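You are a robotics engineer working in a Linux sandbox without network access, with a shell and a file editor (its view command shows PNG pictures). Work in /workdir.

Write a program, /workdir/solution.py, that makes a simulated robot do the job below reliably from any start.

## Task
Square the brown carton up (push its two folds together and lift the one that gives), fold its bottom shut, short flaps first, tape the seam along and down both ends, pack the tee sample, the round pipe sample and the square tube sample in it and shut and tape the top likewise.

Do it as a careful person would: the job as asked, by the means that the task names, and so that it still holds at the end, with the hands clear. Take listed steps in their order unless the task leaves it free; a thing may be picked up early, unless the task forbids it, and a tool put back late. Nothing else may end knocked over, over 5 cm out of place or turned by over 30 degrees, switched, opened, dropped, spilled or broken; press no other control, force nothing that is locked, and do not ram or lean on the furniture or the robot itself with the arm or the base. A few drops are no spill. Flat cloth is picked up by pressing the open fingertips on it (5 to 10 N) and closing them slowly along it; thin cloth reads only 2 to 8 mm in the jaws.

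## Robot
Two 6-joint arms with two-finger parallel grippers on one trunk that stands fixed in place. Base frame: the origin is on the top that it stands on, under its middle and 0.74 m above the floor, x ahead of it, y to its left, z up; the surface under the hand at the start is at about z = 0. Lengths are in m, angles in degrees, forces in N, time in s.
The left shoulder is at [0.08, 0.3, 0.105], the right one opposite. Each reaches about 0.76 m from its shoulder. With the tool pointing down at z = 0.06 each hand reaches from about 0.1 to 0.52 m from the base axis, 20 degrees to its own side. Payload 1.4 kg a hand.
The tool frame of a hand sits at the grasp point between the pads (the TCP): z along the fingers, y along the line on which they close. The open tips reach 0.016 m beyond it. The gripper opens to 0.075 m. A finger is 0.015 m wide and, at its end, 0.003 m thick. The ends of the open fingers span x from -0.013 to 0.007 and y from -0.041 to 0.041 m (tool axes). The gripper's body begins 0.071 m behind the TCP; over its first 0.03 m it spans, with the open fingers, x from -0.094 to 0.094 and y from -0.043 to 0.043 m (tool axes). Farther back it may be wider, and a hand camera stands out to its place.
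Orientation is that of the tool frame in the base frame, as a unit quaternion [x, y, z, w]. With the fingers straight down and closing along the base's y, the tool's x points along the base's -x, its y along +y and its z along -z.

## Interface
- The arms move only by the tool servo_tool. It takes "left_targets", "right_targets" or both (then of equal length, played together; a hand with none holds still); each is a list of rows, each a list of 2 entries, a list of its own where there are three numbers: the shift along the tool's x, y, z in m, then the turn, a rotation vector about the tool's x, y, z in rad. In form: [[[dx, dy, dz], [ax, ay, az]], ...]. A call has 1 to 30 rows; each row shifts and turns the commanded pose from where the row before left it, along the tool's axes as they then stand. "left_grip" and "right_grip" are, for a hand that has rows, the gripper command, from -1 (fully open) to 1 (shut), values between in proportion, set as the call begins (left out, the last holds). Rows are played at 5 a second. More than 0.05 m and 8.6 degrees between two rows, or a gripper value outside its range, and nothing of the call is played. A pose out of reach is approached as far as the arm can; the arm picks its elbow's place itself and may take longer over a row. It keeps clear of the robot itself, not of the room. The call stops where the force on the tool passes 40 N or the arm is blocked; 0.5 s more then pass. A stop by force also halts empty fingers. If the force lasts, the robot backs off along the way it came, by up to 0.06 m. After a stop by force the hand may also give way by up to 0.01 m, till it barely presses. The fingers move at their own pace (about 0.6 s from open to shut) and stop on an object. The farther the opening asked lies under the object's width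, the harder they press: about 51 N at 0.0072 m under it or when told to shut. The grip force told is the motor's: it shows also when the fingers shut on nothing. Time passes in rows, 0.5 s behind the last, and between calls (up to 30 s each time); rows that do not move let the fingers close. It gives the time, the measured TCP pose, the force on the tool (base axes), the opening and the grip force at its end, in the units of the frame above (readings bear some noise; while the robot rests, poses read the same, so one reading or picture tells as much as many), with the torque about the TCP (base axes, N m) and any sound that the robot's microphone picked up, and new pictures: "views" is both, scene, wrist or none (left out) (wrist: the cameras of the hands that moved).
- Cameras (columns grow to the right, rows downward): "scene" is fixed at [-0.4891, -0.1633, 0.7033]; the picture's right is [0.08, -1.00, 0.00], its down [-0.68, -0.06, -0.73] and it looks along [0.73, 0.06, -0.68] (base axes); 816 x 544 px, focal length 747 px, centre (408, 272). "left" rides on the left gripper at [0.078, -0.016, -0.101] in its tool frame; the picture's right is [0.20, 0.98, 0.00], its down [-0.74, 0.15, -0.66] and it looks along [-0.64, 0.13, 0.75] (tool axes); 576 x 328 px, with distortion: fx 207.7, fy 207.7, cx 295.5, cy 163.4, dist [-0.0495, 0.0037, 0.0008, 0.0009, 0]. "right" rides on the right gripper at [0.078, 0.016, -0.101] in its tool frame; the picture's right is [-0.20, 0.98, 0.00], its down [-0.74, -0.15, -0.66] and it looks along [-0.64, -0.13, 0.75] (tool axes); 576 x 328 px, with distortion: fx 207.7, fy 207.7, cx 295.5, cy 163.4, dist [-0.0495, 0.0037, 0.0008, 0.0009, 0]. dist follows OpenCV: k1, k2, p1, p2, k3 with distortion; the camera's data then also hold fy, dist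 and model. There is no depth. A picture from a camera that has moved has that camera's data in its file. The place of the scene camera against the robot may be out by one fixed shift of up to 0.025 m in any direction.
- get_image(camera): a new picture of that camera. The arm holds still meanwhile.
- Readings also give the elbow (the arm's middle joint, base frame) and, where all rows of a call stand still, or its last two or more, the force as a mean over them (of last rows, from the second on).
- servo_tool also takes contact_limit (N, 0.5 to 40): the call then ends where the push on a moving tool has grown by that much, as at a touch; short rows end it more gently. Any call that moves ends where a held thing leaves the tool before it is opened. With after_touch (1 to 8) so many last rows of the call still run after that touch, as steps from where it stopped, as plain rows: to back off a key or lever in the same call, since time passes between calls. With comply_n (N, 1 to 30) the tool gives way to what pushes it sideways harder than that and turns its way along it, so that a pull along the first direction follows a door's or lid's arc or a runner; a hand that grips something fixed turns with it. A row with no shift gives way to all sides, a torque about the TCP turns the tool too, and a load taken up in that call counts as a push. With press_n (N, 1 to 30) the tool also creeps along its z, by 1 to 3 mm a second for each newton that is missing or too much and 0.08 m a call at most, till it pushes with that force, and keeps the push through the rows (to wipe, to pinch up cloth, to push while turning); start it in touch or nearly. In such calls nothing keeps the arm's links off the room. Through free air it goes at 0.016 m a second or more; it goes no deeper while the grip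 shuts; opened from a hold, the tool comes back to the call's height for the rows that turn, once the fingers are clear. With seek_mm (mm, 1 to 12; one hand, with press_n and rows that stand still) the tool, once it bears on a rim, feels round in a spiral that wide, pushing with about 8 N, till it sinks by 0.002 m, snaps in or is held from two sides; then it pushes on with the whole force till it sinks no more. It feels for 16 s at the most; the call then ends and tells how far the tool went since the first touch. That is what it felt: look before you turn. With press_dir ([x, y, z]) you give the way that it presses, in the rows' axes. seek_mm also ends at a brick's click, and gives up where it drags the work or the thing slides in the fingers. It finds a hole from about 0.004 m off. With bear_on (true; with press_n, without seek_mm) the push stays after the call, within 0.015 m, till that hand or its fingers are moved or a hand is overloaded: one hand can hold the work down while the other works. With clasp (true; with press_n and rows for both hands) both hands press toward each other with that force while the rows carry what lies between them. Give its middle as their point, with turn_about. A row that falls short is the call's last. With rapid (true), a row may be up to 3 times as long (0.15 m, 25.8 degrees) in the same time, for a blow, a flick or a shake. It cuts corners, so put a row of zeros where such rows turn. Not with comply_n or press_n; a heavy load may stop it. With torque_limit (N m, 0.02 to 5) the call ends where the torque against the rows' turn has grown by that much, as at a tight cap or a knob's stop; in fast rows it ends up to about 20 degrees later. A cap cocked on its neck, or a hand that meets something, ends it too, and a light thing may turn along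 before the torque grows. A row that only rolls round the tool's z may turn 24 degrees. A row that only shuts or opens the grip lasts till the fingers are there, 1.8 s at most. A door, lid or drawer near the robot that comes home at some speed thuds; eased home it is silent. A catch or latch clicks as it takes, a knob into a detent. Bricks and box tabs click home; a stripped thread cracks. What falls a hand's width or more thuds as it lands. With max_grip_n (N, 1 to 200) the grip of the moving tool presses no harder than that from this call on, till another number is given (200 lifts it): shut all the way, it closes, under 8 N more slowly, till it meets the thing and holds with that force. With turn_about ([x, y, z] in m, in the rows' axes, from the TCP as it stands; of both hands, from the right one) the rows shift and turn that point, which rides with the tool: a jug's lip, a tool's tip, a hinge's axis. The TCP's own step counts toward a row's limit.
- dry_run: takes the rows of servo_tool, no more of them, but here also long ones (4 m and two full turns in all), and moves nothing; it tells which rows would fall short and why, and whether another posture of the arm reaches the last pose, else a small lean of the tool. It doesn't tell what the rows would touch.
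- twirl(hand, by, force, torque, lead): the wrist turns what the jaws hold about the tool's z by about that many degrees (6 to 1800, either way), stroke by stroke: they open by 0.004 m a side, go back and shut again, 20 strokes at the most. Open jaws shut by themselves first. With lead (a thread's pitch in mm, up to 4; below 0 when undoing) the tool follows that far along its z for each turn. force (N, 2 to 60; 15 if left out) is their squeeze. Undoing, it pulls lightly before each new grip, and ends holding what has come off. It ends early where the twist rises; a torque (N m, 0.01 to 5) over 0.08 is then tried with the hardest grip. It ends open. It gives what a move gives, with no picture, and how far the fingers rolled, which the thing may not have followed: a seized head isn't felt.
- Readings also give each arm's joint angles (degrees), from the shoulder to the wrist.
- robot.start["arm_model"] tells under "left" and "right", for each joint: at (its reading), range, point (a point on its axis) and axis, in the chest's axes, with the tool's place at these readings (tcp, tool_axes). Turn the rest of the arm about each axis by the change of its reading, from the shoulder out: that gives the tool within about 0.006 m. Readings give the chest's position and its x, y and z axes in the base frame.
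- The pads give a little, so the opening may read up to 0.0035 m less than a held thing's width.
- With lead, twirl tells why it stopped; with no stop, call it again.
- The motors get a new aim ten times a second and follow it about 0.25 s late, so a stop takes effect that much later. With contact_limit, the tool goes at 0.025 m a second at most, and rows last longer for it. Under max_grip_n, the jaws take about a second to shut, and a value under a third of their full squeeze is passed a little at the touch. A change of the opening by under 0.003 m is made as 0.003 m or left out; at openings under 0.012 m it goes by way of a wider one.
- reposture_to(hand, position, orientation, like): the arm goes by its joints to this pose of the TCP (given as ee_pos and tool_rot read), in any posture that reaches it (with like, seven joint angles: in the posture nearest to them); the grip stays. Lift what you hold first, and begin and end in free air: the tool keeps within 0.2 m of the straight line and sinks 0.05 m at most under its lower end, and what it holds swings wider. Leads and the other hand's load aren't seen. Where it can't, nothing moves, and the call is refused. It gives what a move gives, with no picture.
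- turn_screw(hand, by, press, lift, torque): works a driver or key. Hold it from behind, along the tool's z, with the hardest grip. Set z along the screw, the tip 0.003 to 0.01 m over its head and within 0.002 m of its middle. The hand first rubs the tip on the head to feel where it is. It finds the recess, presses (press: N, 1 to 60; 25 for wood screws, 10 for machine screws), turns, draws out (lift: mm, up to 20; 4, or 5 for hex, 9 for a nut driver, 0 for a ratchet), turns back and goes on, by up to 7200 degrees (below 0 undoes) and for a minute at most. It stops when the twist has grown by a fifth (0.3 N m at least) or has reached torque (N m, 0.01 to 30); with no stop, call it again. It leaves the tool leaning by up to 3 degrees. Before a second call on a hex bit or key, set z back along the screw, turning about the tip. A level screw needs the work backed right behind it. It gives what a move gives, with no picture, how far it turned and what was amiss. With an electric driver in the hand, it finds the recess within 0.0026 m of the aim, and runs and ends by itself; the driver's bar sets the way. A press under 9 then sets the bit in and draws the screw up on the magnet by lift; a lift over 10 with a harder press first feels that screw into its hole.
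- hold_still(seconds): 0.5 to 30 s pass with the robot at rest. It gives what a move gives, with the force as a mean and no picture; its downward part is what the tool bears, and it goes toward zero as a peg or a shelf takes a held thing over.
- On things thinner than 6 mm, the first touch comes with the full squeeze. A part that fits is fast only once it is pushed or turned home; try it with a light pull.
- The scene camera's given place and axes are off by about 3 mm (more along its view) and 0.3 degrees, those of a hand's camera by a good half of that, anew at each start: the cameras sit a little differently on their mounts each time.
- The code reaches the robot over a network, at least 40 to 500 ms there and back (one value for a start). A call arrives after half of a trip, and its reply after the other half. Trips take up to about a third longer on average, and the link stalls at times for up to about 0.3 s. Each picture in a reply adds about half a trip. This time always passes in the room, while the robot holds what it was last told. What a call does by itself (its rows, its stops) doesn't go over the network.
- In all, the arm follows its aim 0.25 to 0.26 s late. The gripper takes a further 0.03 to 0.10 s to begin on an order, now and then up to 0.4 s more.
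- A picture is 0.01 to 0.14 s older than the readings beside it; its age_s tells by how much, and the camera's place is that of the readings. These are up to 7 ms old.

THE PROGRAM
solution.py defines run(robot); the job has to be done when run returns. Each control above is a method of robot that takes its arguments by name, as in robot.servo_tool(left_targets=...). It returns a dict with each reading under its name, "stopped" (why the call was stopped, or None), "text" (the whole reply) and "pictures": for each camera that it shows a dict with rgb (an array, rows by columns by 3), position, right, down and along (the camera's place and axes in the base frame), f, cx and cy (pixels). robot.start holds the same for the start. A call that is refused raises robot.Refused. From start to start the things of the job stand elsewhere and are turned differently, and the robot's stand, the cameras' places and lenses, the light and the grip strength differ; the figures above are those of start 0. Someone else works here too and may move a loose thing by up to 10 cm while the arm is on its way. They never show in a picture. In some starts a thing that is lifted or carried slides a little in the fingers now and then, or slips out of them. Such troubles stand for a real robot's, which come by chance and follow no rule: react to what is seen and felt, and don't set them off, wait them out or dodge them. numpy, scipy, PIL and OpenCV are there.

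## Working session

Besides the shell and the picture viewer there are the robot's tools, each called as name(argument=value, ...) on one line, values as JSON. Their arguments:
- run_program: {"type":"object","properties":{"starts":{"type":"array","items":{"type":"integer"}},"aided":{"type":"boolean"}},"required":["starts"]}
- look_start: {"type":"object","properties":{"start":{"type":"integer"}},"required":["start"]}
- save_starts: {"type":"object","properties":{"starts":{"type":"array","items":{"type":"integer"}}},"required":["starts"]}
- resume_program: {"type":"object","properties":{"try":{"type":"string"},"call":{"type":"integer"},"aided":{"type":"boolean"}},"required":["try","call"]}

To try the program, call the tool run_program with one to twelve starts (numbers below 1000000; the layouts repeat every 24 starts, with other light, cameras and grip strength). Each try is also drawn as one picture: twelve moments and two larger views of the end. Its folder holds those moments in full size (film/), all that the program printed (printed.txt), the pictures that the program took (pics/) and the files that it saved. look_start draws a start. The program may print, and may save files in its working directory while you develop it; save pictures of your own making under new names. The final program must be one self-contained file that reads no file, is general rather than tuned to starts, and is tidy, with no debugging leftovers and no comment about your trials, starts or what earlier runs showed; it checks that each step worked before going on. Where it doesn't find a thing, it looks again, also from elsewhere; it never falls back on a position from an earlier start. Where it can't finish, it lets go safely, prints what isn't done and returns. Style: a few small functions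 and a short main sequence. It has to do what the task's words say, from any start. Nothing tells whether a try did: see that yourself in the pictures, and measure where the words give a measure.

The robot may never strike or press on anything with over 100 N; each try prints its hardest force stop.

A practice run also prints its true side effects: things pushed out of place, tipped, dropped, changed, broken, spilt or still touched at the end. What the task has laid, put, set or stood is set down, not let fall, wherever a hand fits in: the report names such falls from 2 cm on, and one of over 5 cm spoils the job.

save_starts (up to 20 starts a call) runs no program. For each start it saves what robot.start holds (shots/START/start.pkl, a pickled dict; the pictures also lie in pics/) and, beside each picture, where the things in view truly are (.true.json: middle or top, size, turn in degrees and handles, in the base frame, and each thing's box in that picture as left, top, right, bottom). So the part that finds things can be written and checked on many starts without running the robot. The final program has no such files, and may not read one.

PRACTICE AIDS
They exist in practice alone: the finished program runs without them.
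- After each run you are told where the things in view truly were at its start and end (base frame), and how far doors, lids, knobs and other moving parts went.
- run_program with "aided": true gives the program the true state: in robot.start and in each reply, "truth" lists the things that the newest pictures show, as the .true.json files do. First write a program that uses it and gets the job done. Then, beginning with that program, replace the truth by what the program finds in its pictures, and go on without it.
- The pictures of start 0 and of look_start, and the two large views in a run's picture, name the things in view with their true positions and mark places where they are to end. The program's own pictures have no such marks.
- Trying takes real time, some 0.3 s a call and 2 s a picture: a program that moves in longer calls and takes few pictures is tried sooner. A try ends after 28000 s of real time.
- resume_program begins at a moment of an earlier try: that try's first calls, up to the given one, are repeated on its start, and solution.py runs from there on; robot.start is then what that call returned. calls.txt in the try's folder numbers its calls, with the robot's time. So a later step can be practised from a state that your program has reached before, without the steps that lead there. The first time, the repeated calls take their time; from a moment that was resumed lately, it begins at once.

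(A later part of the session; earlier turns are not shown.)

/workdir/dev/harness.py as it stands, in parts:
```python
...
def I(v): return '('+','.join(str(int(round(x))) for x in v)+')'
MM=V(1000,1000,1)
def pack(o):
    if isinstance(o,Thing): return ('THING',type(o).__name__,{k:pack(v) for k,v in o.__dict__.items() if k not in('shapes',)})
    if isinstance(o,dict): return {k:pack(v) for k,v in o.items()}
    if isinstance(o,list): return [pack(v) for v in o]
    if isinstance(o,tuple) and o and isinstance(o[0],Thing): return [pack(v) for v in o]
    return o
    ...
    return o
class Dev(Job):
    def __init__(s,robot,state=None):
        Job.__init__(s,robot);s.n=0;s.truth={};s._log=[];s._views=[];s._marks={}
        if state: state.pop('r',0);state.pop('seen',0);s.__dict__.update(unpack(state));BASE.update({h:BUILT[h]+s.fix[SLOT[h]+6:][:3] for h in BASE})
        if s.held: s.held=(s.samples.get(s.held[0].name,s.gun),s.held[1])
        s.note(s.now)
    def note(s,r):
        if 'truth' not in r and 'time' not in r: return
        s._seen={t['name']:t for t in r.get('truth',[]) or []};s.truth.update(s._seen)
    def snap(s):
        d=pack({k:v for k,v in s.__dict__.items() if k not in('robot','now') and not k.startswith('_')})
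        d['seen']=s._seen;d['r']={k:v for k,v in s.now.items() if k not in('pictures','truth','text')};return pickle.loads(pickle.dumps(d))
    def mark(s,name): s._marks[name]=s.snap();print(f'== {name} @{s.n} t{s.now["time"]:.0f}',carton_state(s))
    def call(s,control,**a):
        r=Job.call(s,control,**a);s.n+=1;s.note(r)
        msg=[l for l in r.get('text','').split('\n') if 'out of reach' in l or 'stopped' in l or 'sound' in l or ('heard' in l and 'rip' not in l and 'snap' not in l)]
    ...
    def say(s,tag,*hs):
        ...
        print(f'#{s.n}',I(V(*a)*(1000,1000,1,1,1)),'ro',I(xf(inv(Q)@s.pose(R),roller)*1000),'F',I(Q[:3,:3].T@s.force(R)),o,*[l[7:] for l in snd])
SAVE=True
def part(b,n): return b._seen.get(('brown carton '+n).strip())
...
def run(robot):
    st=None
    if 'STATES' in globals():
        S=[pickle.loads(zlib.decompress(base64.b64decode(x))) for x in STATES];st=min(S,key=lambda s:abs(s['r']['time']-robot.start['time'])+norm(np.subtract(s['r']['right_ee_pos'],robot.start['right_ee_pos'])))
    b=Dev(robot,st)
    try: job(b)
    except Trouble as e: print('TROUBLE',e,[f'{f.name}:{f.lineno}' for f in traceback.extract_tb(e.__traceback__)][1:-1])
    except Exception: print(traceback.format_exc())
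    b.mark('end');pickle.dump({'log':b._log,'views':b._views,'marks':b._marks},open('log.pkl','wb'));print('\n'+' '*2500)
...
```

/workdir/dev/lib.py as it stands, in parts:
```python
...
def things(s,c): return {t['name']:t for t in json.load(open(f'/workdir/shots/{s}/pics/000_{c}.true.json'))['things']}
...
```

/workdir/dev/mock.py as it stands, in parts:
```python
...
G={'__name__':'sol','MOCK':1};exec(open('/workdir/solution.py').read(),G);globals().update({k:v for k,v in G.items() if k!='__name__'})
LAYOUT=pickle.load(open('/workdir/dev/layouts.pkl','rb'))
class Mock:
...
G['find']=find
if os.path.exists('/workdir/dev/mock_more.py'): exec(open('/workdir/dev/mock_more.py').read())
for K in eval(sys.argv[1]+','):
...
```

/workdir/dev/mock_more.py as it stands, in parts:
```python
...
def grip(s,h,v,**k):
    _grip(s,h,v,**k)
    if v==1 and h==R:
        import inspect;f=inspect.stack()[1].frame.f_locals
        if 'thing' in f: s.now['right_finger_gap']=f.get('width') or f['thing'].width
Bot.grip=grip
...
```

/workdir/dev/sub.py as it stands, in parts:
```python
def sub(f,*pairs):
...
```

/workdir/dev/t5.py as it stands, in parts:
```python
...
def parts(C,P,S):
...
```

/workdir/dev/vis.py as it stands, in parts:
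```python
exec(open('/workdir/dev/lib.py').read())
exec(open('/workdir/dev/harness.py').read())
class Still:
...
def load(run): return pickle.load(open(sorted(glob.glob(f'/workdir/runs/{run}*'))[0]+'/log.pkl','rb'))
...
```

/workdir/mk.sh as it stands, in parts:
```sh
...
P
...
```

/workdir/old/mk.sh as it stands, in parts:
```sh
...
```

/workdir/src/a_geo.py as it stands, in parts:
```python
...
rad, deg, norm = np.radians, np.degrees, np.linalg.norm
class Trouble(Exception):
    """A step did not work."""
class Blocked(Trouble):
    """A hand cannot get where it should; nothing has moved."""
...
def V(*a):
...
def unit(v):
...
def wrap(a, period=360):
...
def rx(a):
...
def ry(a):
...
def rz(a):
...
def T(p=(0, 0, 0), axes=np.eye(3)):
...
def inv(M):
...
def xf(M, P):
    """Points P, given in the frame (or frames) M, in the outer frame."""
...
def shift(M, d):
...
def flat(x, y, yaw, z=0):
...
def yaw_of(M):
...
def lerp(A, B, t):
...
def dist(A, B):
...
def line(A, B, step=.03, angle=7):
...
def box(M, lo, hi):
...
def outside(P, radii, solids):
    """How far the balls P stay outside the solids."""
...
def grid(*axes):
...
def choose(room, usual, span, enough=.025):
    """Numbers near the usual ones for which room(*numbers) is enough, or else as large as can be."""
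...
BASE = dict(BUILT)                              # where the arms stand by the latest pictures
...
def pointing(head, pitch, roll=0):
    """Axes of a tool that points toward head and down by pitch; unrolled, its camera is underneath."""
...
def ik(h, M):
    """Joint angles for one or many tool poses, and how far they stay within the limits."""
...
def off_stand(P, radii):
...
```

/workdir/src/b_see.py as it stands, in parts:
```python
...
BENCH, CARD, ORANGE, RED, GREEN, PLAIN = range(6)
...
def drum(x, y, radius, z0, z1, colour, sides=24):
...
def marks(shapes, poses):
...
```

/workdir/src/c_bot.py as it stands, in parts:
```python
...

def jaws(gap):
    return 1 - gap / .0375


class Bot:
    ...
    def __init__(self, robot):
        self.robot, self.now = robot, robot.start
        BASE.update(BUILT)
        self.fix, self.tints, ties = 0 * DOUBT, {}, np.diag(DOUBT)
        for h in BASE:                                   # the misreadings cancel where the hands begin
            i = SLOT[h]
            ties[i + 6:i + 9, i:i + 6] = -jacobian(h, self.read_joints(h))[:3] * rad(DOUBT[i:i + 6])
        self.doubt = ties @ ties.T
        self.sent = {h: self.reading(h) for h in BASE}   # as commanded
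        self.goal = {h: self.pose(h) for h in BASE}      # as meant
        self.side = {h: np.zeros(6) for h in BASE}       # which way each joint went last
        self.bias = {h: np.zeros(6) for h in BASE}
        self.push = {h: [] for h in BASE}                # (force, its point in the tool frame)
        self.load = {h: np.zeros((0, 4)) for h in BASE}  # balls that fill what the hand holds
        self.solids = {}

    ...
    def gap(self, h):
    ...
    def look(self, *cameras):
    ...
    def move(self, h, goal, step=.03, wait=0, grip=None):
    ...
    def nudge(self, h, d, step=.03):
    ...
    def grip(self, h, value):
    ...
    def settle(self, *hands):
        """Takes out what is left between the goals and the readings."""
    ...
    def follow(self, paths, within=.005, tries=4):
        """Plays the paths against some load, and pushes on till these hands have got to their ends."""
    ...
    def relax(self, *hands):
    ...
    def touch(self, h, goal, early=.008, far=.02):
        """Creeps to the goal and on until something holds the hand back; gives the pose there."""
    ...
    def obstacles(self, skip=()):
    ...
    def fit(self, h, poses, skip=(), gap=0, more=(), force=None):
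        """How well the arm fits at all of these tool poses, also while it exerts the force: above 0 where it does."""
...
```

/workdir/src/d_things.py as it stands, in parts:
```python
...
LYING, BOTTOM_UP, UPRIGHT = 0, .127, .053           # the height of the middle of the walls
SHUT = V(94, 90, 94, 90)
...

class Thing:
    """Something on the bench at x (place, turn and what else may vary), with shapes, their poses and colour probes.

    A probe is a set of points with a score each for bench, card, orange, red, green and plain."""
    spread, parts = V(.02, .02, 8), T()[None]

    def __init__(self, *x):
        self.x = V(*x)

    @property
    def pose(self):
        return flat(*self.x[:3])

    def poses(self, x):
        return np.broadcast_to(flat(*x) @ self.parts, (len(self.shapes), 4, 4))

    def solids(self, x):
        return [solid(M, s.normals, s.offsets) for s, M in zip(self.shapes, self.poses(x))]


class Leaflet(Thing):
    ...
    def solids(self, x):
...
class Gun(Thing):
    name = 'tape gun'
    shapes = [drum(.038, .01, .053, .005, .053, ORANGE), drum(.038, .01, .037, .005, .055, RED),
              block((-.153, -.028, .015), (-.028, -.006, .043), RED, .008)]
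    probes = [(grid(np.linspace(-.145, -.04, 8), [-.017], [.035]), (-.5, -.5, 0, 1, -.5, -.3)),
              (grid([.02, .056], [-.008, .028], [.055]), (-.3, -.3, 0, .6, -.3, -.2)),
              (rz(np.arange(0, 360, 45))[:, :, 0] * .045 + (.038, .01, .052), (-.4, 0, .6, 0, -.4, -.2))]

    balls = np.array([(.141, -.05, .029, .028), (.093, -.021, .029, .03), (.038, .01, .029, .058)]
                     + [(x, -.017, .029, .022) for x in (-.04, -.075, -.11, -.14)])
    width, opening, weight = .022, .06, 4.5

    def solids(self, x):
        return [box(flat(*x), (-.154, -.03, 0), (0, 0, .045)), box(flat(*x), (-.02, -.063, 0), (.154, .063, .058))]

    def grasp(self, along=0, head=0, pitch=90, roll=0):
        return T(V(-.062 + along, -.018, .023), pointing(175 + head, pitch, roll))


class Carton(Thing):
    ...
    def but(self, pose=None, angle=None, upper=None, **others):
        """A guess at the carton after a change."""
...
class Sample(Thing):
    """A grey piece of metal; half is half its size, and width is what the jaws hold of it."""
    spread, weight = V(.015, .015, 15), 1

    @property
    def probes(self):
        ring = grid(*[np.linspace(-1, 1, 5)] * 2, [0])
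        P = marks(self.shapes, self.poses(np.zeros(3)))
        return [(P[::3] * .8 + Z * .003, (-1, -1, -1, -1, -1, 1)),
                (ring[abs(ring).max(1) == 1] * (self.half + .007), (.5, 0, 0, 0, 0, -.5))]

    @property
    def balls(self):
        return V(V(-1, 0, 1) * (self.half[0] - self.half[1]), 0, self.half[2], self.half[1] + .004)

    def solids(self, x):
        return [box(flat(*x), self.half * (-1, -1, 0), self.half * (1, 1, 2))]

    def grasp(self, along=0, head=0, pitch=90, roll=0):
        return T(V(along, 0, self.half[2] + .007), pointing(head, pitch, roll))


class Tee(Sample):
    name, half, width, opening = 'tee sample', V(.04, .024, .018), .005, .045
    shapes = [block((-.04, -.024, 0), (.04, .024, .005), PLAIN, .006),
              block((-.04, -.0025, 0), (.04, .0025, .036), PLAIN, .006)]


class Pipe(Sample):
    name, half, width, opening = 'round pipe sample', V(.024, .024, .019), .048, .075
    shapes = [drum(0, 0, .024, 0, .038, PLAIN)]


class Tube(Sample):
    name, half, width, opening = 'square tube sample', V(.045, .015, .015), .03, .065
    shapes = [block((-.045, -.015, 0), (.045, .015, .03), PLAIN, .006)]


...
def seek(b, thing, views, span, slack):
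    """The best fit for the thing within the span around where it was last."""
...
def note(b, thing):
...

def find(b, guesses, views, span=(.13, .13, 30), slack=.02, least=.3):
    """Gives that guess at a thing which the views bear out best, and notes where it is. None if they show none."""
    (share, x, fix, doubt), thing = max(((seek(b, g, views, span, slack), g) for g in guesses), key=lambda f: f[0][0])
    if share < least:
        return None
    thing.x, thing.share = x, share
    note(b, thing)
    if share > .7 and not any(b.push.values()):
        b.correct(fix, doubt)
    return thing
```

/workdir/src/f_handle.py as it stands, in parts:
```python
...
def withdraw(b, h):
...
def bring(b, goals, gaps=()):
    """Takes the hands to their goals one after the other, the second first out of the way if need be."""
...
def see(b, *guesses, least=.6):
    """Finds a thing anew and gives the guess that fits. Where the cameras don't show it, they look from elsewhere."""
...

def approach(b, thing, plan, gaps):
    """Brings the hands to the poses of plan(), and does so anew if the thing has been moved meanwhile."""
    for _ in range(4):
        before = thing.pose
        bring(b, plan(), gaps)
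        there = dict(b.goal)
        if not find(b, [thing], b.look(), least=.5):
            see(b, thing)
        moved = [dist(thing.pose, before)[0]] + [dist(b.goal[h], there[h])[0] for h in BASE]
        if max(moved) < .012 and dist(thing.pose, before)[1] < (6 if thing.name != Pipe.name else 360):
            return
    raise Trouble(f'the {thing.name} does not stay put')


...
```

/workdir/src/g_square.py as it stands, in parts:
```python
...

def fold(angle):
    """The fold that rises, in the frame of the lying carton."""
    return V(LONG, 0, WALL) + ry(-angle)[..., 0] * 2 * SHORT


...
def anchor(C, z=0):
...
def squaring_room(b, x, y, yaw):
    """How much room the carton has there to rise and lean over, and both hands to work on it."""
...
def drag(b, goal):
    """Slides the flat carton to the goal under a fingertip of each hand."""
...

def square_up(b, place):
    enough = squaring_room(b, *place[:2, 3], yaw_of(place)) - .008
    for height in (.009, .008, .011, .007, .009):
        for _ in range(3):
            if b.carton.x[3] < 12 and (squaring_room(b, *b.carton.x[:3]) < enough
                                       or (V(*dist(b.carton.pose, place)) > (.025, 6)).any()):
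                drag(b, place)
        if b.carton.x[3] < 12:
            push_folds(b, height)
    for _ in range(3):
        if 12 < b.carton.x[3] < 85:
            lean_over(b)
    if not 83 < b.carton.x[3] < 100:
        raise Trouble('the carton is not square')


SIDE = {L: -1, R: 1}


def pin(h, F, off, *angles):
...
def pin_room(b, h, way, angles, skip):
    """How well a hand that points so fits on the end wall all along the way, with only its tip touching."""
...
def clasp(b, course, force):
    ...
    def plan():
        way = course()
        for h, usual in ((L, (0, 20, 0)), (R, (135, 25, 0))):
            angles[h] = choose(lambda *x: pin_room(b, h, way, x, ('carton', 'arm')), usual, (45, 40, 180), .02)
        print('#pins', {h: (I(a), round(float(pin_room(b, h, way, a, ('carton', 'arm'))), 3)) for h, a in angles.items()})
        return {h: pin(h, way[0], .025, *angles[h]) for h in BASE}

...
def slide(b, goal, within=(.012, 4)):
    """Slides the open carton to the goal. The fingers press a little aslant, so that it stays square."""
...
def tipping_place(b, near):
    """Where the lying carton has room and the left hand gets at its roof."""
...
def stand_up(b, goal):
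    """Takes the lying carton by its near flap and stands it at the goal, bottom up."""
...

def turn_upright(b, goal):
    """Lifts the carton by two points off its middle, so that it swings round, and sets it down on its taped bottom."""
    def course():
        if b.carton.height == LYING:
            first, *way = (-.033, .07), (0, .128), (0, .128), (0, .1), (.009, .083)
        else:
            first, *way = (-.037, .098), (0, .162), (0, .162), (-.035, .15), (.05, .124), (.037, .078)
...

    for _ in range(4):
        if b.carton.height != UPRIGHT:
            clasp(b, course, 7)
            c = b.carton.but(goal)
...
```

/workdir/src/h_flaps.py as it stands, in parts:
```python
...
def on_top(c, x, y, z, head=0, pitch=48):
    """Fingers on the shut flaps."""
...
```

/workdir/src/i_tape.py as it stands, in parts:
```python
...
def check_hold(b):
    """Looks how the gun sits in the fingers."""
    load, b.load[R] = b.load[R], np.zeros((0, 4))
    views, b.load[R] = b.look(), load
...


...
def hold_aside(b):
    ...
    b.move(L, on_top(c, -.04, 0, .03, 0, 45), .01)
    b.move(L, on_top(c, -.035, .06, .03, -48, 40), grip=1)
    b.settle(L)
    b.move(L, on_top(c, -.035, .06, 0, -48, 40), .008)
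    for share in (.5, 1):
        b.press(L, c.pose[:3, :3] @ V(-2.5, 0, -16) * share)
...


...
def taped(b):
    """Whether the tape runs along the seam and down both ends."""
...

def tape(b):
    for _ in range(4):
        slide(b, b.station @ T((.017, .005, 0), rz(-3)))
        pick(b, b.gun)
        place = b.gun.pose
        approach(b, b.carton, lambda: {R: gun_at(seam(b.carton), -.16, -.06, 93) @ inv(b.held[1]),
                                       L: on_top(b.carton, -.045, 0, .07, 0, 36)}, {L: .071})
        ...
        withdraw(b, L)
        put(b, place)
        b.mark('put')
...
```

```bash
cd /workdir && cp -r src /tmp/src_ctx17 && cat dev/sub.py && python3 - <<'E'
import sys;sys.path.insert(0,'dev')
from sub import sub
import re
# ---- things
sub('src/d_things.py',
"""    spread, parts = V(.02, .02, 8), T()[None]
""","""    spread, span, parts = V(.02, .02, 8), V(.13, .13, 30), T()[None]
    home = None                                     # where it was before the robot moved it
""",
"""    width, opening, weight = .022, .06, 4.5
""","""    weight, span = 4.5, V(.13, .13, 60)
""",
"""    def grasp(self, along=0, head=0, pitch=90, roll=0):
        return T(V(-.062 + along, -.018, .023), pointing(175 + head, pitch, roll))
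""","""    def grasps(self, upright):
        return [Grasp(T((-.062, -.018, .023), rz(175)), 80, (.008, 1, 15, 28), .022, .06)]
""",
"""class Thing:
""","""class Grasp:
    \"\"\"Jaws that open so far and shut to this width, in the frame S on a thing.

    The hand may vary its place along S, its head, its pitch and its roll by the span.\"\"\"

    def __init__(self, S, pitch, span, width, opening, aside=0):
        self.S, self.usual, self.span = S, (0, 0, pitch, 0), span
        self.width, self.opening, self.aside = width, opening, aside

    def pose(self, along, head, pitch, roll):
        return self.S @ T(V(along, 0, 0), pointing(head, pitch, roll)) @ T(Y * self.aside)


class Thing:
""",
"""    \"\"\"A grey piece of metal; half is half its size, and width is what the jaws hold of it.\"\"\"
    spread, weight = V(.015, .015, 15), 1
""","""    \"\"\"A grey piece of metal; half is half its size, and width is what the jaws hold of it.\"\"\"
    spread, span, weight = V(.015, .015, 15), V(.13, .13, 90), 1
""",
"""    def grasp(self, along=0, head=0, pitch=90, roll=0):
        return T(V(along, 0, self.half[2] + .007), pointing(head, pitch, roll))
""","""    def grasps(self, upright):
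        z, span = (self.half[2] * 2 - .003, (.001, 1, 7, 3)) if upright else (self.half[2] + .007, (.018, 28, 55, 12))
        return [Grasp(T(Z * z, rz(head)), 90, span, self.width, self.width + .04) for head in (0, 180)]
""",
"name, half, width, opening = 'tee sample', V(.04, .024, .018), .005, .045","name, half, width = 'tee sample', V(.04, .024, .018), .005",
"""    name, half, width, opening = 'round pipe sample', V(.024, .024, .019), .048, .075
    shapes = [drum(0, 0, .024, 0, .038, PLAIN)]
""","""    name, half = 'round pipe sample', V(.024, .024, .019)
    shapes = [drum(0, 0, .024, 0, .038, PLAIN)]

    def grasps(self, upright):
        \"\"\"Upright, it is taken by its wall.\"\"\"
        z, *way = (.036, (.0001, 90, 7, 3), .006, .024, .022) if upright else (.026, (.0001, 90, 55, 12), .048, .075)
        return [Grasp(T(Z * z, rz(head - self.x[2])), 90, *way) for head in (0, 180)]
""",
"name, half, width, opening = 'square tube sample', V(.045, .015, .015), .03, .065","name, half, width = 'square tube sample', V(.045, .015, .015), .03",
"def find(b, guesses, views, span=(.13, .13, 30), slack=.02, least=.3):","def find(b, guesses, views, span=None, slack=.02, least=.3):",
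"    (share, x, fix, doubt), thing = max(((seek(b, g, views, span, slack), g) for g in guesses), key=lambda f: f[0][0])\n",
"    fits = [(seek(b, guess, views, span or guess.span, slack), guess) for guess in guesses]\n    (share, x, fix, doubt), thing = max(fits, key=lambda fit: fit[0][0])\n")
# ---- handling
s=open('src/f_handle.py').read()
a=s.index('def approach(')
s=s[:a]+'''def approach(b, thing, plan, gaps=()):
    """Brings the hands to the poses of plan(), and does so anew if the thing has been moved meanwhile."""
    for _ in range(4):
        before = thing.pose
        bring(b, plan(), gaps)
        in_view = find(b, [thing], b.look(), least=.5)
        if not in_view:
            see(b, thing, least=.5)
        moved, turned = dist(thing.pose, before)
        if moved < .012 and (wrap(turned, 180) ** 2 < 36 or isinstance(thing, Pipe)):
            return None if in_view else bring(b, plan(), gaps)
    raise Trouble(f'the {thing.name} does not stay put')


def clearance(b, P, skip=()):
    """How far the points of a thing stay from the robot's stand and from other things."""
    return np.min([g.min(-1) for g in off_stand(P, .012).values()] + [outside(P, 0, b.obstacles(skip))], 0)


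def backed(M, by=.03):
    """The tool pose from which to go to M."""
    return shift(M, (Z - M[..., :3, 2]) * by)


def unladen(b, **solids):
    """The robot as it would be with empty hands, and with these obstacles changed."""
    other = copy(b)
    other.load, other.solids = dict.fromkeys(BASE, NOTHING), {**b.solids, **solids}
    return other


def grasp_room(b, thing, M, opening, skip=()):
    return b.fit(R, [M, backed(M)], (thing.name, 'arm', *skip), opening)


def best_grasp(b, thing, upright=False, skip=()):
    """How much room the right hand has to take the thing, by which grasp, and how that is varied."""
    def best(grasp):
        def room(*x):
            return grasp_room(b, thing, thing.pose @ grasp.pose(*x), grasp.opening, skip)

        x = choose(room, grasp.usual, grasp.span, .006 if thing is b.gun else .012)
        return min(room(*x), .012) - .0001 * norm(x - grasp.usual) / 5, grasp, x

    return max(map(best, thing.grasps(upright)), key=lambda choice: choice[0])


def pick(b, thing, upright=False):
    """Takes the thing with the right hand."""
    def plan():
        choice[:] = _, grasp, x = best_grasp(b, thing, upright)
        return {R: backed(thing.pose @ grasp.pose(*x))}

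    choice = []
    approach(b, thing, plan, {R: thing.grasps(upright)[0].opening})
    above, (room, grasp, x) = plan()[R], choice
    print('#grasp', thing.name, I(x * V(1000, 1, 1, 1)), round(float(room), 3))
    if room < -.008:
        raise Blocked(f'no room to take the {thing.name}')
    if dist(above, b.goal[R])[1] > 20:
        bring(b, {R: above})
    M = backed(above, -.03)
    b.move(R, lerp(M, above, .6))
    b.settle(R)
    b.move(R, M, .01)
    b.settle(R)
    b.grip(R, 1)
    b.say('grip', R)
    if abs(b.gap(R) + .001 - grasp.width) > .004:
        raise Trouble(f'the {thing.name} was missed')
    if thing.home is None:
        thing.home = thing.x.copy()
    b.held = thing, inv(grasp.pose(*x * (1, 0, 1, 0)))
    b.load[R] = np.c_[xf(b.held[1], thing.balls[:, :3]), thing.balls[:, 3]]
    b.push[R] = [weight(b)]
    del b.solids[thing.name]
    b.move(R, above, .012)


def weight(b):
    thing, hold = b.held
    return Z * thing.weight, xf(hold, thing.balls[:4, :3].mean(0) * .6)


def lower(b, M):
    """Lowers what the right hand holds till it stands, with the hand at about M."""
    b.move(R, shift(M, Z * .02), .02)
    b.settle(R)
    b.move(R, shift(M, Z * .008), .006)
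    b.relax(R)
    b.move(R, shift(b.touch(R, M), Z * -.001))
    b.say('set', R)


def release(b, wider):
    """Opens the right hand by so much, and notes where the thing from it is."""
    thing, hold = b.held
    pose = b.pose(R) @ hold
    thing.x = V(*pose[:2, 3], yaw_of(pose))
    b.held, b.load[R] = None, NOTHING
    note(b, thing)
    b.grip(R, jaws(min(b.gap(R) + wider, .075)))


def put(b, pose):
    """Sets what the right hand holds down on the bench."""
    M = pose @ inv(b.held[1])
    bring(b, {R: shift(M, Z * .06)})
    lower(b, M)
    release(b, .035)
    b.move(R, backed(b.goal[R]), .015)


def free_spot(b, usual, span, zone=(), upright=False):
    """A pose on the open bench and outside the zone where the right hand can set what it holds, and take it again."""
    def room(x, y, yaw):
        pose = flat(x, y, yaw)
        P, r = xf(pose, thing.balls[:, :3]), thing.balls[:, 3]
        inland = (b.bench[1] - P[..., :4, :] @ b.bench[0].T).min((-1, -2)) - .04
        gaps = [inland, outside(P, r, b.obstacles()) - .01, outside(P, r, zone) + .015,
                grasp_room(bare, thing, pose @ inv(hold), .06)]
        if upright:
            gaps += [np.max([grasp_room(bare, thing, pose @ M, .06) for M in again], 0) - .008]
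        return np.min(gaps, 0)

    (thing, hold), bare = b.held, unladen(b)
    again = [grasp.pose(*grasp.usual) for grasp in thing.grasps(True)]
    x = choose(room, usual, span, .012)
    print('#spot', thing.name, I(x * MM), round(float(room(*x)), 3))
    return flat(*x)


def set_aside(b, thing, zone):
    """Moves the thing out of the zone, if it lies there."""
    if outside(xf(thing.pose, thing.balls[:, :3]), thing.balls[:, 3], zone) < -.008:
        pick(b, thing)
        place = b.pose(R) @ b.held[1]
        put(b, free_spot(b, (*place[:2, 3], yaw_of(place)), (.35, .35, 90), zone))
        see(b, thing, least=.5)
'''
open('src/f_handle.py','w').write(s)
sub('src/c_bot.py',"self.load = {h: np.zeros((0, 4)) for h in BASE}  # balls","self.load = dict.fromkeys(BASE, NOTHING)         # balls",
"def jaws(gap):","NOTHING = np.zeros((0, 4))\n\n\ndef jaws(gap):")
# ---- constant places
s=open('src/g_square.py').read()
s=re.sub(r'def squaring_room.*?\n\n\n','',s,1,re.S);s=re.sub(r'def tipping_place.*?\n\n\n','',s,1,re.S)
open('src/g_square.py','w').write(s)
sub('src/g_square.py',"def fold(angle):",'''# Where both arms can work on the carton: to open it, to tip it up, to fold its flaps and to tape it.
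OPENING, TIPPING = flat(.255, -.18, -56), flat(.312, -.255, -97)
FOLDING, TAPING = flat(.31, -.2, -50), flat(.325, -.21, -53)


def fold(angle):''',
"""def square_up(b, place):
    enough = squaring_room(b, *place[:2, 3], yaw_of(place)) - .008
""","""def square_up(b):
""",
"""            if b.carton.x[3] < 12 and (squaring_room(b, *b.carton.x[:3]) < enough
                                       or (V(*dist(b.carton.pose, place)) > (.025, 6)).any()):
                drag(b, place)
""","""            if b.carton.x[3] < 12 and (V(*dist(b.carton.pose, OPENING)) > (.015, 5)).any():
                drag(b, OPENING)
""",
"def turn_upright(b, goal):",'''def turn_bottom_up(b):
    for _ in range(3):
        if b.carton.height == LYING:
            slide(b, TIPPING)
            stand_up(b, FOLDING)
    if b.carton.height != BOTTOM_UP:
        raise Trouble('the carton does not stand')


def turn_upright(b):''',
"""    for _ in range(4):
        if b.carton.height != UPRIGHT:""","""    goal = FOLDING @ flat(-.012, .01, -8)
    for _ in range(4):
        if b.carton.height != UPRIGHT:""")
sub('src/h_flaps.py',"b.station","FOLDING")
sub('src/i_tape.py',"b.station @ T((.017, .005, 0), rz(-3))","TAPING","b.load[R], np.zeros((0, 4))","b.load[R], NOTHING",
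"def tape(b):\n","def tape(b):\n    \"\"\"Tapes the seam on top. After the second one the gun goes back where it was found.\"\"\"\n",
"        place = b.gun.pose\n","        rest = b.gun.home if b.carton.height == UPRIGHT else b.gun.x\n",
"put(b, place)","put(b, free_spot(b, rest, (.02, .02, 12)))",
"""    b.move(L, on_top(c, -.035, .06, .03, -48, 40), grip=1)
    b.settle(L)
    b.move(L, on_top(c, -.035, .06, 0, -48, 40), .008)
""","""    angles = choose(lambda *x: b.fit(L, [on_top(c, -.035, .06, z, *x) for z in (0, .03)], ('carton', 'arm')),
                    (-48, 40), (12, 10), .004)
    print('#aside', I(angles))
    b.move(L, on_top(c, -.035, .06, .03, *angles), grip=1)
    b.settle(L)
    b.move(L, on_top(c, -.035, .06, 0, *angles), .008)
""")
E
cat > src/j_bench.py <<'E'


# ---------------------------------------------------------------- making room on the bench

HOOK = V(.153, -.052, .053)     # the rim of the gun's roller


def work_room(b):
    """Balls that fill the far side of the room which the carton and the left hand are going to need."""
    ends, upright = np.linspace(-.114, .114, 5), b.carton.but(TAPING, height=UPRIGHT)
    P = np.vstack([xf(OPENING, V(np.linspace(-.11, .26, 7), .126, 0)), xf(OPENING, [(-.22, .126, .1)]),
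                   xf(TIPPING, V(ends, .126, 0)), xf(TAPING, V(ends, .1, 0)), xf(FOLDING, V(ends, .15, .13))])
    hand, radii, _, _ = b.balls(L, ik(L, [anchor(OPENING), on_top(upright, -.035, .06, 0, -42, 45)])[0], 0)
    return np.vstack([P, *hand]), np.r_[0 * P[:, 0], radii, radii]


def leaflet_room(b, M, P, radii=0):
    """How far the leaflet, at the poses M, stays from these balls."""
    return outside(xf(inv(M), P), radii, b.leaflet.solids(np.zeros(3)))


def by_edge(h, M, up, pitch, off=0):
    """Jaws on the side edge of the leaflet's face."""
    return M @ Leaflet.parts[0] @ T(V(.2 * SIDE[h], 0, up), pointing(180 * (h == R), pitch)) @ T(Z * -off)


def move_leaflet(b, need, usual, span):
    """Takes the leaflet by an edge and slides it to a pose near the usual one for which need(pose) is above 0."""
    def room(h, x, y, yaw, up, pitch):
        M, foot = flat(x, y, yaw), grid(np.linspace(-.21, .21, 9), (-.096, 0, .096), [.002])
        hand = [by_edge(h, place, up, pitch, off) for place in (b.leaflet.pose, M) for off in (0, .04)]
        return np.min([need(M), b.fit(h, hand, ('leaflet', 'arm'), .03) + .01,
                       outside(xf(M, foot), 0, b.obstacles(['leaflet'])) + .01], 0)

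    def plan():
        choices = [(h, choose(lambda *x: room(h, *x), (*usual, .13, 15), (*span, .1, 13), .02)) for h in BASE]
        choice[:] = h, x = max(choices, key=lambda c: min(room(c[0], *c[1]), .015) - .03 * norm(c[1][:2] - usual[:2]))
        print('#leaflet', h, I(x * V(1000, 1000, 1, 1000, 1)), round(float(room(h, *x)), 3))
        return {h: by_edge(h, b.leaflet.pose, *x[3:], .04)}

    choice = []
    approach(b, b.leaflet, plan, {L: .03, R: .03})
    (h, x), start = choice, b.leaflet.pose
    b.move(h, by_edge(h, start, *x[3:], .035))
    b.settle(h)
    b.move(h, by_edge(h, start, *x[3:]), .01)
    b.settle(h)
    b.grip(h, 1)
    b.say('edge', h)
    if b.leaflet.home is None:
        b.leaflet.home = b.leaflet.x.copy()
    b.follow({h: [by_edge(h, M, *x[3:]) for M in line(start, flat(*x[:3]), .01, 1.5)]})
    b.say('slid', h)
    b.relax(h)
    b.leaflet.x = x[:3]
    note(b, b.leaflet)
    b.grip(h, jaws(.03))
    b.move(h, by_edge(h, b.leaflet.pose, *x[3:], .04), .01)
    see(b, b.leaflet, least=.45)


def within_reach(b, thing):
    """Whether the right hand will get at a sample past the open carton."""
    later = b.carton.but(FOLDING, 90, np.zeros(4), height=UPRIGHT, lower=SHUT)
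    return best_grasp(unladen(b, carton=later.solids(later.x)), thing, skip=(Gun.name, *b.samples))[0] > .002


def rake(b, thing):
    """Draws a far sample nearer with the nose of the gun that the right hand holds."""
    def hook(turn, lean, drawn, z):
        p = thing.pose[:3, 3]
        head = deg(np.arctan2(*(p - BASE[R])[1::-1]))
        u = rz(head + turn)[..., 0]
        behind = abs(u @ thing.pose[:3, :3]) @ thing.half + .015 - drawn
        axes = rz(head) @ ry(90 - lean) @ rx(180) @ rz(9)
        return T(p + u * behind[..., None] + Z * z, axes) @ T(-HOOK) @ inv(b.held[1])

    def room(turn, first, last):
        poses = [hook(turn, *at, z) for at in ((first, 0), (last, .11)) for z in (.005, .06)]
        lane = thing.pose[:3, 3] + Z * .01 + V(1, .7, .4)[:, None] * (poses[2] - poses[0])[..., None, :3, 3]
        return np.minimum(b.fit(R, poses, (thing.name, 'arm')), outside(lane, .02, b.obstacles([thing.name])))

    def plan():
        x[:] = choose(room, (0, 18, 5), (35, 22, 20), .015)
        print('#rake', thing.name, I(x), round(float(room(*x)), 3))
        return {R: hook(*x[:2], 0, .06)}

    x = np.zeros(3)
    approach(b, thing, plan)
    check_hold(b)
    turn, first, last = x
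    b.move(R, hook(turn, first, 0, .045))
    b.settle(R)
    b.move(R, hook(turn, first, 0, .02), .006)
    z = (b.touch(R, hook(turn, first, 0, 0), .015) - hook(turn, first, 0, 0))[2, 3]
    b.say(f'hook {z:.3f}', R)
    if z < .022:
        b.move(R, hook(turn, first, 0, z + .004))
        b.move(R, hook(turn, last, .11, z + .004), .008)
        b.say('raked', R)
        thing.x[:2] -= .09 * unit((hook(turn, 0, 0, 0) - hook(turn, 0, .1, 0))[:2, 3])
    b.nudge(R, Z * .06, .015)
    see(b, thing, least=.5)


def work_zone(b):
    """The part of the bench that the carton is going to pass over, with room for the right hand at its end."""
    way = [box(lerp(b.carton.pose, OPENING, t), (-.11, -.126, 0), (.26, .126, 1)) for t in (0, .5)]
    return way + [box(OPENING, (-.24, -.135, 0), (.32, .135, 1)), box(TAPING, (-.15, -.13, 0), (.21, .13, 1))] + [
        box(lerp(OPENING, TIPPING, t), (-.15, -.135, 0), (.2, .135, 1)) for t in (.5, 1)]


def make_room(b):
    """Gets the leaflet and the small things out of the carton's way, and the samples within reach."""
    needed, zone = work_room(b), work_zone(b)
    for _ in range(3):
        if leaflet_room(b, b.leaflet.pose, *needed) < .002:
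            move_leaflet(b, lambda M: leaflet_room(b, M, *needed), b.leaflet.x, (.2, .2, 30))
    b.mark('leaflet')
    for _ in range(9):
        far = [thing for thing in b.samples.values() if norm(thing.x[:2] - BASE[R][:2]) > .53 and not within_reach(b, thing)]
        if not far:
            break
        if not b.held:
            pick(b, b.gun)
        rake(b, min(far, key=lambda thing: norm(thing.x[:2] - BASE[R][:2])))
    if b.held:
        put(b, free_spot(b, b.gun.x, (.35, .35, 90), zone))
    for thing in (b.gun, *b.samples.values()):
        set_aside(b, thing, zone)


def astray(thing):
    return thing.home is not None and (V(*dist(thing.pose, flat(*thing.home))) > (.035, 20)).any()


def tidy(b):
    """Puts back what was moved, first sliding the carton from the leaflet's place, and takes the hands away."""
    def room(x, y, yaw):
        C = flat(x, y, yaw)
        P = xf(C, grid(np.linspace(-.114, .114, 5), (-.08, .08), (0, .1)))
        pins = [pin_room(b, h, [C @ T(Z * .07)], usual, ('carton', 'arm', 'leaflet')) for h, usual in PINS.items()]
        return np.min([leaflet_room(b, flat(*b.leaflet.home), P) + .015, clearance(b, P, ('carton', 'leaflet'))] + pins, 0)

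    for _ in range(3):
        if astray(see(b, b.gun)):
            pick(b, b.gun)
            put(b, free_spot(b, b.gun.home, (.02, .02, 12)))
        if astray(b.leaflet):
            slide(b, flat(*choose(room, b.carton.x[:3], (.15, .15, 35), .015)))
            corners = marks(b.carton.shapes, b.carton.poses(b.carton.x))
            move_leaflet(b, lambda M: leaflet_room(b, M, corners) + .01, b.leaflet.home, (.02, .02, 14))
    for h in BASE:
        withdraw(b, h)
    if astray(b.gun) or astray(b.leaflet):
        raise Trouble('not everything is back in its place')
E
cat > src/k_pack.py <<'E'


# ---------------------------------------------------------------- packing

BERTHS = {Tee: (.047, 10), Pipe: (-.047, 0), Tube: (.005, 0)}     # across the carton, and how the hand leans there


def clear_way(b, thing):
    """Sets aside what keeps the right hand from a sample."""
    others = [other for other in (b.gun, *b.samples.values()) if other is not thing]
    if best_grasp(b, thing)[0] < 0:
        _, grasp, x = best_grasp(b, thing, skip=[other.name for other in others])
        P, radii, _, _ = b.balls(R, ik(R, thing.pose @ grasp.pose(*x))[0], grasp.opening)
        for other in others:
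            set_aside(b, other, [box(T(p), -np.full(3, r + .015), np.full(3, r + .015)) for p, r in zip(P, radii)])


def fetch(b, thing):
    """Takes a sample straight from above. One that lies too far off for that is first set down nearer."""
    for _ in range(3):
        see(b, thing, least=.5)
        if best_grasp(b, thing, True)[0] > .002:
            return pick(b, thing, True)
        clear_way(b, thing)
        pick(b, thing)
        place = b.pose(R) @ b.held[1]
        put(b, free_spot(b, (.42, -.42, yaw_of(place)), (.2, .3, 90), upright=True))
    raise Trouble(f'the {thing.name} cannot be taken from above')


def pack(b, kind):
    """Sets a sample down in the middle of the carton's length, where the short flaps will pass over it."""
    def inside(y, z, lean):
        return b.carton.pose @ T((0, y, z), rx(lean) @ pointing(0, 90))

    thing, (y, lean) = b.samples[kind.name], BERTHS[kind]
    withdraw(b, L)
    fetch(b, thing)
    approach(b, b.carton, lambda: {R: inside(.005, .24, 19)})
    b.settle(R)
    M = inside(y, .007, lean) @ T(-b.held[1][:3, 3] * (0, 1, 1))
    way = [inside(.005, .24, 19), inside(.005, .17, 8), inside(0, .125, 0), shift(M, Z * .045)]
    for pose in way:
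        b.move(R, pose, .015)
        b.settle(R)
        b.say('in', R)
    lower(b, M)
    if dist(b.pose(R), M)[0] > .016:
        raise Trouble(f'the {thing.name} does not go down into the carton')
    release(b, .009)
    del b.samples[thing.name], b.solids[thing.name]
    for pose in way[::-1]:
        b.move(R, pose, .015)
E
cat > src/y_main.py <<'E'


# ---------------------------------------------------------------- the job

STEPS = (('finding the things', survey), ('making room', make_room), ('squaring the carton up', square_up),
         ('turning it bottom up', turn_bottom_up), ('folding its bottom', shut), ('taping its bottom', tape),
         ('turning it upright', turn_upright), ('packing the tee', lambda b: pack(b, Tee)),
         ('packing the pipe', lambda b: pack(b, Pipe)), ('packing the tube', lambda b: pack(b, Tube)),
         ('folding its top', shut), ('taping its top', tape), ('putting things back', tidy))


def let_go(b):
    """Takes the force off, backs the hands away and sets down what the right one holds."""
    b.relax(L, R)
    if b.held and b.gap(R) < .002:
        release(b, .03)
    for h in BASE:
        with suppress(Trouble):
            b.goal[h] = b.pose(h)
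            if not (h == R and b.held) and b.now[h + '_gripper_force'] > 10 and b.gap(h) > .0005:
                b.grip(h, jaws(min(b.gap(h) + .02, .075)))
            b.move(h, backed(b.goal[h], .025), .01)
    with suppress(Trouble):
        withdraw(b, L)
    with suppress(Trouble):
        if b.held:
            b.push[R] = [weight(b)]
            put(b, free_spot(b, b.held[0].x, (.1, .1, 45)))
        withdraw(b, R)


def attempt(b, step):
    """Does a step, up to three times over; gives the last trouble if it never worked."""
    for again in range(3):
        try:
            if again and step is not survey:
                b.carton = see(b, b.carton)
            return step(b)
        except Trouble as why:
            trouble = why
            b.oops(why)
            let_go(b)
    return trouble


def job(b):
    for i, (name, step) in enumerate(STEPS):
        if i < b.done: continue
        trouble = attempt(b, step)
        if trouble:
            print(f'Not done: {", ".join(name for name, _ in STEPS[i:])} ({trouble}).')
            return
        b.done = i + 1; b.mark(f's{i}')
        if i == b.last: return
    print('The carton is packed and taped.')
E
python3 - <<'E'
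import sys;sys.path.insert(0,'/workdir/dev')
from sub import sub
sub('/workdir/src/g_square.py',"SIDE = {L: -1, R: 1}\n","SIDE = {L: -1, R: 1}\nPINS = {L: (0, 20, 0), R: (135, 25, 0)}     # how the fingers usually point at the end walls\n",
"for h, usual in ((L, (0, 20, 0)), (R, (135, 25, 0))):\n            angles","for h, usual in PINS.items():\n            angles")
sub('/workdir/dev/harness.py',"class Dev(Job):\n","""class Dev(Job):
    done=0
    @property
    def last(s): return LAST
    def oops(s,e):
        print('TROUBLE',f'#{s.n}',e,[f'{f.name}:{f.lineno}' for f in traceback.extract_tb(e.__traceback__)][1:-1]);s._oops=getattr(s,'_oops',0)+1
        if s._oops>OOPS: raise KeyError('enough')
""","SAVE=True","SAVE=True;LAST=99;OOPS=5","def pack(o)","def pack_(o)","    except Exception: print(traceback.format_exc())","    except Exception as e: print('ENOUGH' if 'enough' in str(e) else traceback.format_exc())")
import re
s=open('/workdir/dev/harness.py').read();s=re.sub(r'\bpack\(','pack_(',s);open('/workdir/dev/harness.py','w').write(s)
sub('/workdir/dev/mock_more.py',"f.get('width') or f['thing'].width","f['grasp'].width")
E
echo "" > dev/j0.py; ./mk.sh dev/j0.py; python3 dev/mock.py 12 v | cut -c1-150 | grep -v "^  #[0-9]"
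```

```text
def sub(f,*pairs):
    f='/workdir/'+f;s=open(f).read()
    for a,b in zip(pairs[::2],pairs[1::2]):
        assert a in s,(f,a[:60]);s=s.replace(a,b)
    open(f,'w').write(s)
START 12 0s
  Traceback (most recent call last):
    File "<string>", line 2238, in run
    File "<string>", line 2124, in job
  AttributeError: 'Dev' object has no attribute 'done'
  == end @0 t0 <stdin>:208: DeprecationWarning: 'count' is passed as positional argument
Traceback (most recent call last):
  File "<stdin>", line 3, in <module>
  File "/workdir/dev/sub.py", line 2, in sub
    f='/workdir/'+f;s=open(f).read()
                      ~~~~^^^
FileNotFoundError: [Errno 2] No such file or directory: '/workdir//workdir/src/g_square.py'
```

```bash
cd /workdir && python3 - <<'E'
import sys;sys.path.insert(0,'/workdir/dev')
from sub import sub
sub('src/g_square.py',"SIDE = {L: -1, R: 1}\n","SIDE = {L: -1, R: 1}\nPINS = {L: (0, 20, 0), R: (135, 25, 0)}     # how the fingers usually point at the end walls\n",
"for h, usual in ((L, (0, 20, 0)), (R, (135, 25, 0))):\n            angles","for h, usual in PINS.items():\n            angles")
sub('dev/harness.py',"class Dev(Job):\n","""class Dev(Job):
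    done=0
    @property
    def last(s): return LAST
    def oops(s,e):
        print('TROUBLE',f'#{s.n}',e,[f'{f.name}:{f.lineno}' for f in traceback.extract_tb(e.__traceback__)][1:-1]);s._oops=getattr(s,'_oops',0)+1
        if s._oops>OOPS: raise KeyError('enough')
""","SAVE=True","SAVE=True;LAST=99;OOPS=5","def pack(o)","def pack_(o)","    except Exception: print(traceback.format_exc())","    except Exception as e: print('ENOUGH' if 'enough' in str(e) else traceback.format_exc())")
import re
s=open('/workdir/dev/harness.py').read();s=re.sub(r'\bpack\(','pack_(',s);open('/workdir/dev/harness.py','w').write(s)
sub('dev/mock_more.py',"f.get('width') or f['thing'].width","f['grasp'].width")
E
nproc; echo "OOPS=0" > dev/j0.py; ./mk.sh dev/j0.py; python3 dev/mock.py 12 v | cut -c1-150 | grep -v "^  #[0-9]"
```

```text
2
START 12 31s
  ! room #0 left -0.014
  == s0 @11 t32 
  == leaflet @11 t32 
  #grasp tape gun (0,0,85,4) 0.006
  #rake square tube sample (0,18,5) 0.034
  #rake tee sample (0,18,5) 0.042
  #rake tee sample (0,18,5) 0.027
  #rake round pipe sample (-14,21,-11) -0.013
  ! room #39 right -0.01
  ! room #40 right -0.012
  ! room #41 right -0.012
  ! room #42 right -0.012
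  ! room #43 right -0.015
  ! reach right (16,63,14,18,1,-4) -0.6 3 4
  ! room #44 right -0.013
  #rake round pipe sample (6,-4,-15) -0.017
  TROUBLE #46 no free way for the right hand ['make_room:1994', 'rake:1957', 'approach:1151', 'bring:1130', 'travel:753']
  ENOUGH
  == end @46 t86 
```

```bash
cd /workdir && python3 - <<'E'
import sys;sys.path.insert(0,'/workdir/dev')
from sub import sub
sub('src/j_bench.py',
'''    """Balls that fill the far side of the room which the carton and the left hand are going to need."""''',
'''    """Balls that fill the far side of the room which the carton and the hands are going to need."""''',
"    return np.vstack([P, *hand]), np.r_[0 * P[:, 0], radii, radii]\n",
"""    lanes = [np.linspace(BASE[R], V(*thing.x[:2], .06), 12) for thing in out_of_reach(b)]
    return np.vstack([P, *hand, *lanes]), np.r_[0 * P[:, 0], radii, radii, [.06] * 12 * len(lanes)]
""",
'''def within_reach(b, thing):
    """Whether the right hand will get at a sample past the open carton."""
    later = b.carton.but(FOLDING, 90, np.zeros(4), height=UPRIGHT, lower=SHUT)
    return best_grasp(unladen(b, carton=later.solids(later.x)), thing, skip=(Gun.name, *b.samples))[0] > .002
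''','''def out_of_reach(b):
    """The far samples that the right hand will not get at past the open carton, the nearest first."""
    carton = b.carton.but(FOLDING, 90, np.zeros(4), height=UPRIGHT, lower=SHUT)
    later, radii = unladen(b, carton=carton.solids(carton.x)), {s: norm(s.x[:2] - BASE[R][:2]) for s in b.samples.values()}
    return [s for s in sorted(radii, key=radii.get)
            if radii[s] > .53 and best_grasp(later, s, skip=(Gun.name, *b.samples))[0] < .002]
''',
"""        far = [thing for thing in b.samples.values() if norm(thing.x[:2] - BASE[R][:2]) > .53 and not within_reach(b, thing)]
""","        far = out_of_reach(b)\n",
"rake(b, min(far, key=lambda thing: norm(thing.x[:2] - BASE[R][:2])))","rake(b, far[0])")
E
cat > dev/mm.sh <<'E'
#!/bin/bash
# mm.sh A B [grep]: two mock processes
cd /workdir; (OMP_NUM_THREADS=1 python3 dev/mock.py $1 v > /tmp/m1.txt 2>&1 &  OMP_NUM_THREADS=1 python3 dev/mock.py $2 v > /tmp/m2.txt 2>&1; wait); cat /tmp/m1.txt /tmp/m2.txt | grep -v "^  #[0-9]\|^  ==" | grep -E "${3:-.}" | sed 's/ sample//; s/square //; s/round //; s/tape //; s/^  //' | cut -c1-170 | awk '/^START/{printf "\n%s:",$0;next}{printf " %s;",$0}'; echo
E
chmod +x dev/mm.sh; echo "OOPS=0;LAST=1" > dev/j0.py; ./mk.sh dev/j0.py; time dev/mm.sh 0,1,2,3,4,5,6,7,8,9,10,11 12,13,14,15,16,17,18,19,20,22,23
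```

```text
START 0 12s: #grasp gun (0,0,80,0) 0.012; #rake tube (0,18,5) 0.055; #spot gun (389,-558,39) 0.012;
START 1 15s: ! room #0 left -0.02; #grasp gun (-1,0,95,27) -0.005; #rake tube (0,18,5) 0.059; #rake tube (0,18,5) 0.059; #spot gun (424,-564,40) 0.013; #grasp tee (0,0,84,0) 0.012; #spot tee (270,-490,126) 0.012; #grasp pipe (0,0,90,0) 0.012; #spot pipe (175,86,140) 0.012;
START 2 14s: ! room #0 left -0.013; #leaflet left (416,37,-31,109,15) 0.004;    dry ; ! room #14 left -0.011; ! room #16 left -0.009; ! room #20 left -0.047; #grasp gun (0,0,80,0) 0.012; #rake tube (-3,18,0) 0.015; #spot gun (395,-556,36) 0.012; #grasp pipe (0,0,75,0) 0.012; #spot pipe (557,-259,-65) 0.013;
START 3 12s: #grasp gun (0,0,80,0) 0.012; #rake tube (2,24,5) 0.015; #spot gun (389,-560,41) 0.012;
START 4 11s: #grasp gun (0,0,80,0) 0.012; #spot gun (388,-560,39) 0.013; #grasp pipe (0,0,90,0) 0.012; #spot pipe (149,69,-170) 0.012;    dry ;
START 5 8s: #grasp gun (0,0,80,0) 0.012; #spot gun (388,-563,38) 0.012;
START 6 12s: #grasp gun (0,0,80,0) 0.012; #spot gun (393,-556,36) 0.012; #grasp pipe (0,0,90,0) 0.012; #spot pipe (147,69,59) 0.012;    dry ;
START 7 12s: #grasp gun (0,0,80,0) 0.012; #rake tee (0,19,5) 0.015; #spot gun (391,-559,42) 0.012;
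START 8 14s: #grasp gun (0,0,80,0) 0.012; #rake tee (0,18,5) 0.028; #spot gun (394,-556,37) 0.012;
START 9 17s: ! room #0 left -0.02; #leaflet left (395,77,-34,187,22) -0.004; ! room #14 left -0.006; ! room #15 left -0.006;    dry ; ! room #18 left -0.006; ! room #20 left -0.012; #leaflet left (408,88,-39,183,24) -0.005; ! room #22 left -0.012; ! room #24 left -0.011; ! guard #24 left -0.013; ! room #26 left -0.009; ! room #28 left -0.007; ! room #30 left -0.013; ! room #32 left -0.007; ! room #34 left -0.015; ! guard #34 left -0.013; #leaflet left (403,87,-37,216,16) -0.005; ! room #36 left -0.013; ! room #48 left -0.013; #grasp gun (0,0,80,0) 0.012; #rake pipe (-35,27,5) -0.024; ! reach right (15,44,97,-88,-3,-2) -0.3 0 1; ! reach right (15,44,97,-88,-3,-2) -0.3 0 1; ! reach right (15,44,97,-88,-3,-2) -0.3 0 1; ! reach right (15,44,97,-88,-3,-2) -0.3 0 1; ! reach right (15,48,97,-92,-3,-2) -4.3 4 5; TROUBLE #61 the right hand cannot reach there ['make_room:1997', 'rake:1965', 'move:620', 'play:2188', 'play:597', 'aims:584', 'leads:23']; ENOUGH;
START 10 7s: #leaflet left (314,-386,-96,128,16) 0.008; ! room #16 left -0.027; TROUBLE #21 the right hand cannot reach there ['make_room:2001', 'set_aside:1282', 'pick:1201', 'approach:1151', 'bring:1130']; ENOUGH;
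START 11 14s: #leaflet left (314,-382,-95,121,19) 0.008; ! room #16 left -0.028; ! room #19 right -0.045; ! room #20 right -0.045; #grasp gun (0,0,80,0) 0.012; #rake tube (10,-4,-14) -0.023; ! room #26 right -0.014; ! room #27 right -0.021; ! room #28 right -0.023; ! room #29 right -0.023; ! room #30 right -0.033; ! room #31 right -0.02; #spot gun (60,-558,-10) 0.012; ! room #41 right -0.01;    dry ; #grasp pipe (0,-6,35,0) -0.042; TROUBLE #44 no room to take the pipe ['make_room:2001', 'set_aside:1282']; ENOUGH;
START 12 21s: ! room #0 left -0.014; #leaflet left (442,108,-48,148,18) 0.018;    dry ; #grasp gun (0,0,85,4) 0.006; #rake tube (0,18,5) 0.034; #rake tee (0,18,5) 0.042; #rake tee (0,18,5) 0.027; #rake pipe (-35,29,5) 0.004; #spot gun (410,-560,34) 0.012;
START 13 14s: ! room #0 left -0.021; #leaflet left (473,-10,-43,103,26) 0.02; ! room #14 left -0.008; ! room #15 left -0.008; ! room #16 left -0.076; ! room #17 left -0.008; #grasp gun (0,0,80,0) 0.012; #rake tube (0,18,5) 0.038; #spot gun (378,-569,42) 0.012; #grasp tee (-1,0,74,0) 0.012; #spot tee (566,-340,-19) 0.011;
START 14 18s: ! room #0 left -0.013; #leaflet left (454,67,-51,141,12) 0.024; #grasp gun (0,0,85,4) 0.006; #rake tube (0,18,5) 0.046; #rake tee (0,18,5) 0.033; #spot gun (399,-558,40) 0.013;
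START 15 14s: ! room #0 left -0.013; #leaflet left (485,27,-40,136,16) 0.02; #grasp gun (0,0,85,4) 0.006; #rake tee (0,18,5) 0.042; #rake tee (0,18,5) 0.03; #spot gun (394,-559,46) 0.011;
START 16 18s: ! room #0 left -0.022; #leaflet left (451,6,-43,134,17) 0.021; ! room #16 left -0.018; #grasp gun (-1,0,95,27) -0.005; #rake tube (0,18,5) 0.026; #rake tube (0,18,5) 0.027; #spot gun (442,-563,36) 0.012; #grasp pipe (0,0,90,0) 0.012; #spot pipe (264,-481,-141) 0.013;
START 17 13s: #grasp gun (0,0,85,4) 0.006; #rake tee (-29,22,5) 0.015; #spot gun (396,-559,42) 0.013; #grasp pipe (0,0,90,0) 0.012; #spot pipe (326,8,139) 0.01;
START 18 13s: #grasp gun (0,0,80,0) 0.012; #rake tube (-3,30,5) 0.015; #spot gun (392,-557,40) 0.012;
START 19 18s: ! room #0 left -0.013; #leaflet left (443,25,-41,138,17) 0.02; ! room #16 left -0.014;    dry ; #grasp gun (0,0,80,0) 0.012; #rake pipe (0,18,5) 0.03; #spot gun (388,-563,43) 0.012;
START 20 17s: ! room #0 left -0.014; #leaflet left (455,17,-36,133,15) 0.019; ! room #16 left -0.068; #grasp gun (0,0,80,0) 0.012; #rake pipe (-25,18,5) 0.015; #rake tube (0,18,5) 0.022; #rake tube (-29,23,7) 0.004; #spot gun (388,-558,37) 0.013;
START 22 5s: #leaflet right (512,42,-99,33,16) -0.01; TROUBLE #13 the right hand cannot reach there ['make_room:1989', 'move_leaflet:1911', 'approach:1151', 'bring:1130']; ENOUGH;
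START 23 15s: ! room #0 left -0.02; #leaflet left (405,50,-44,191,28) 0.009;    dry ; ! room #16 left -0.009; ! room #18 left -0.009; ! room #20 left -0.02; ! room #22 left -0.009; #grasp gun (0,0,80,0) 0.012; #rake tee (-6,26,5) 0.015; #spot gun (383,-566,43) 0.013;
real	2m46.899s
user	4m50.218s
sys	0m18.745s
```

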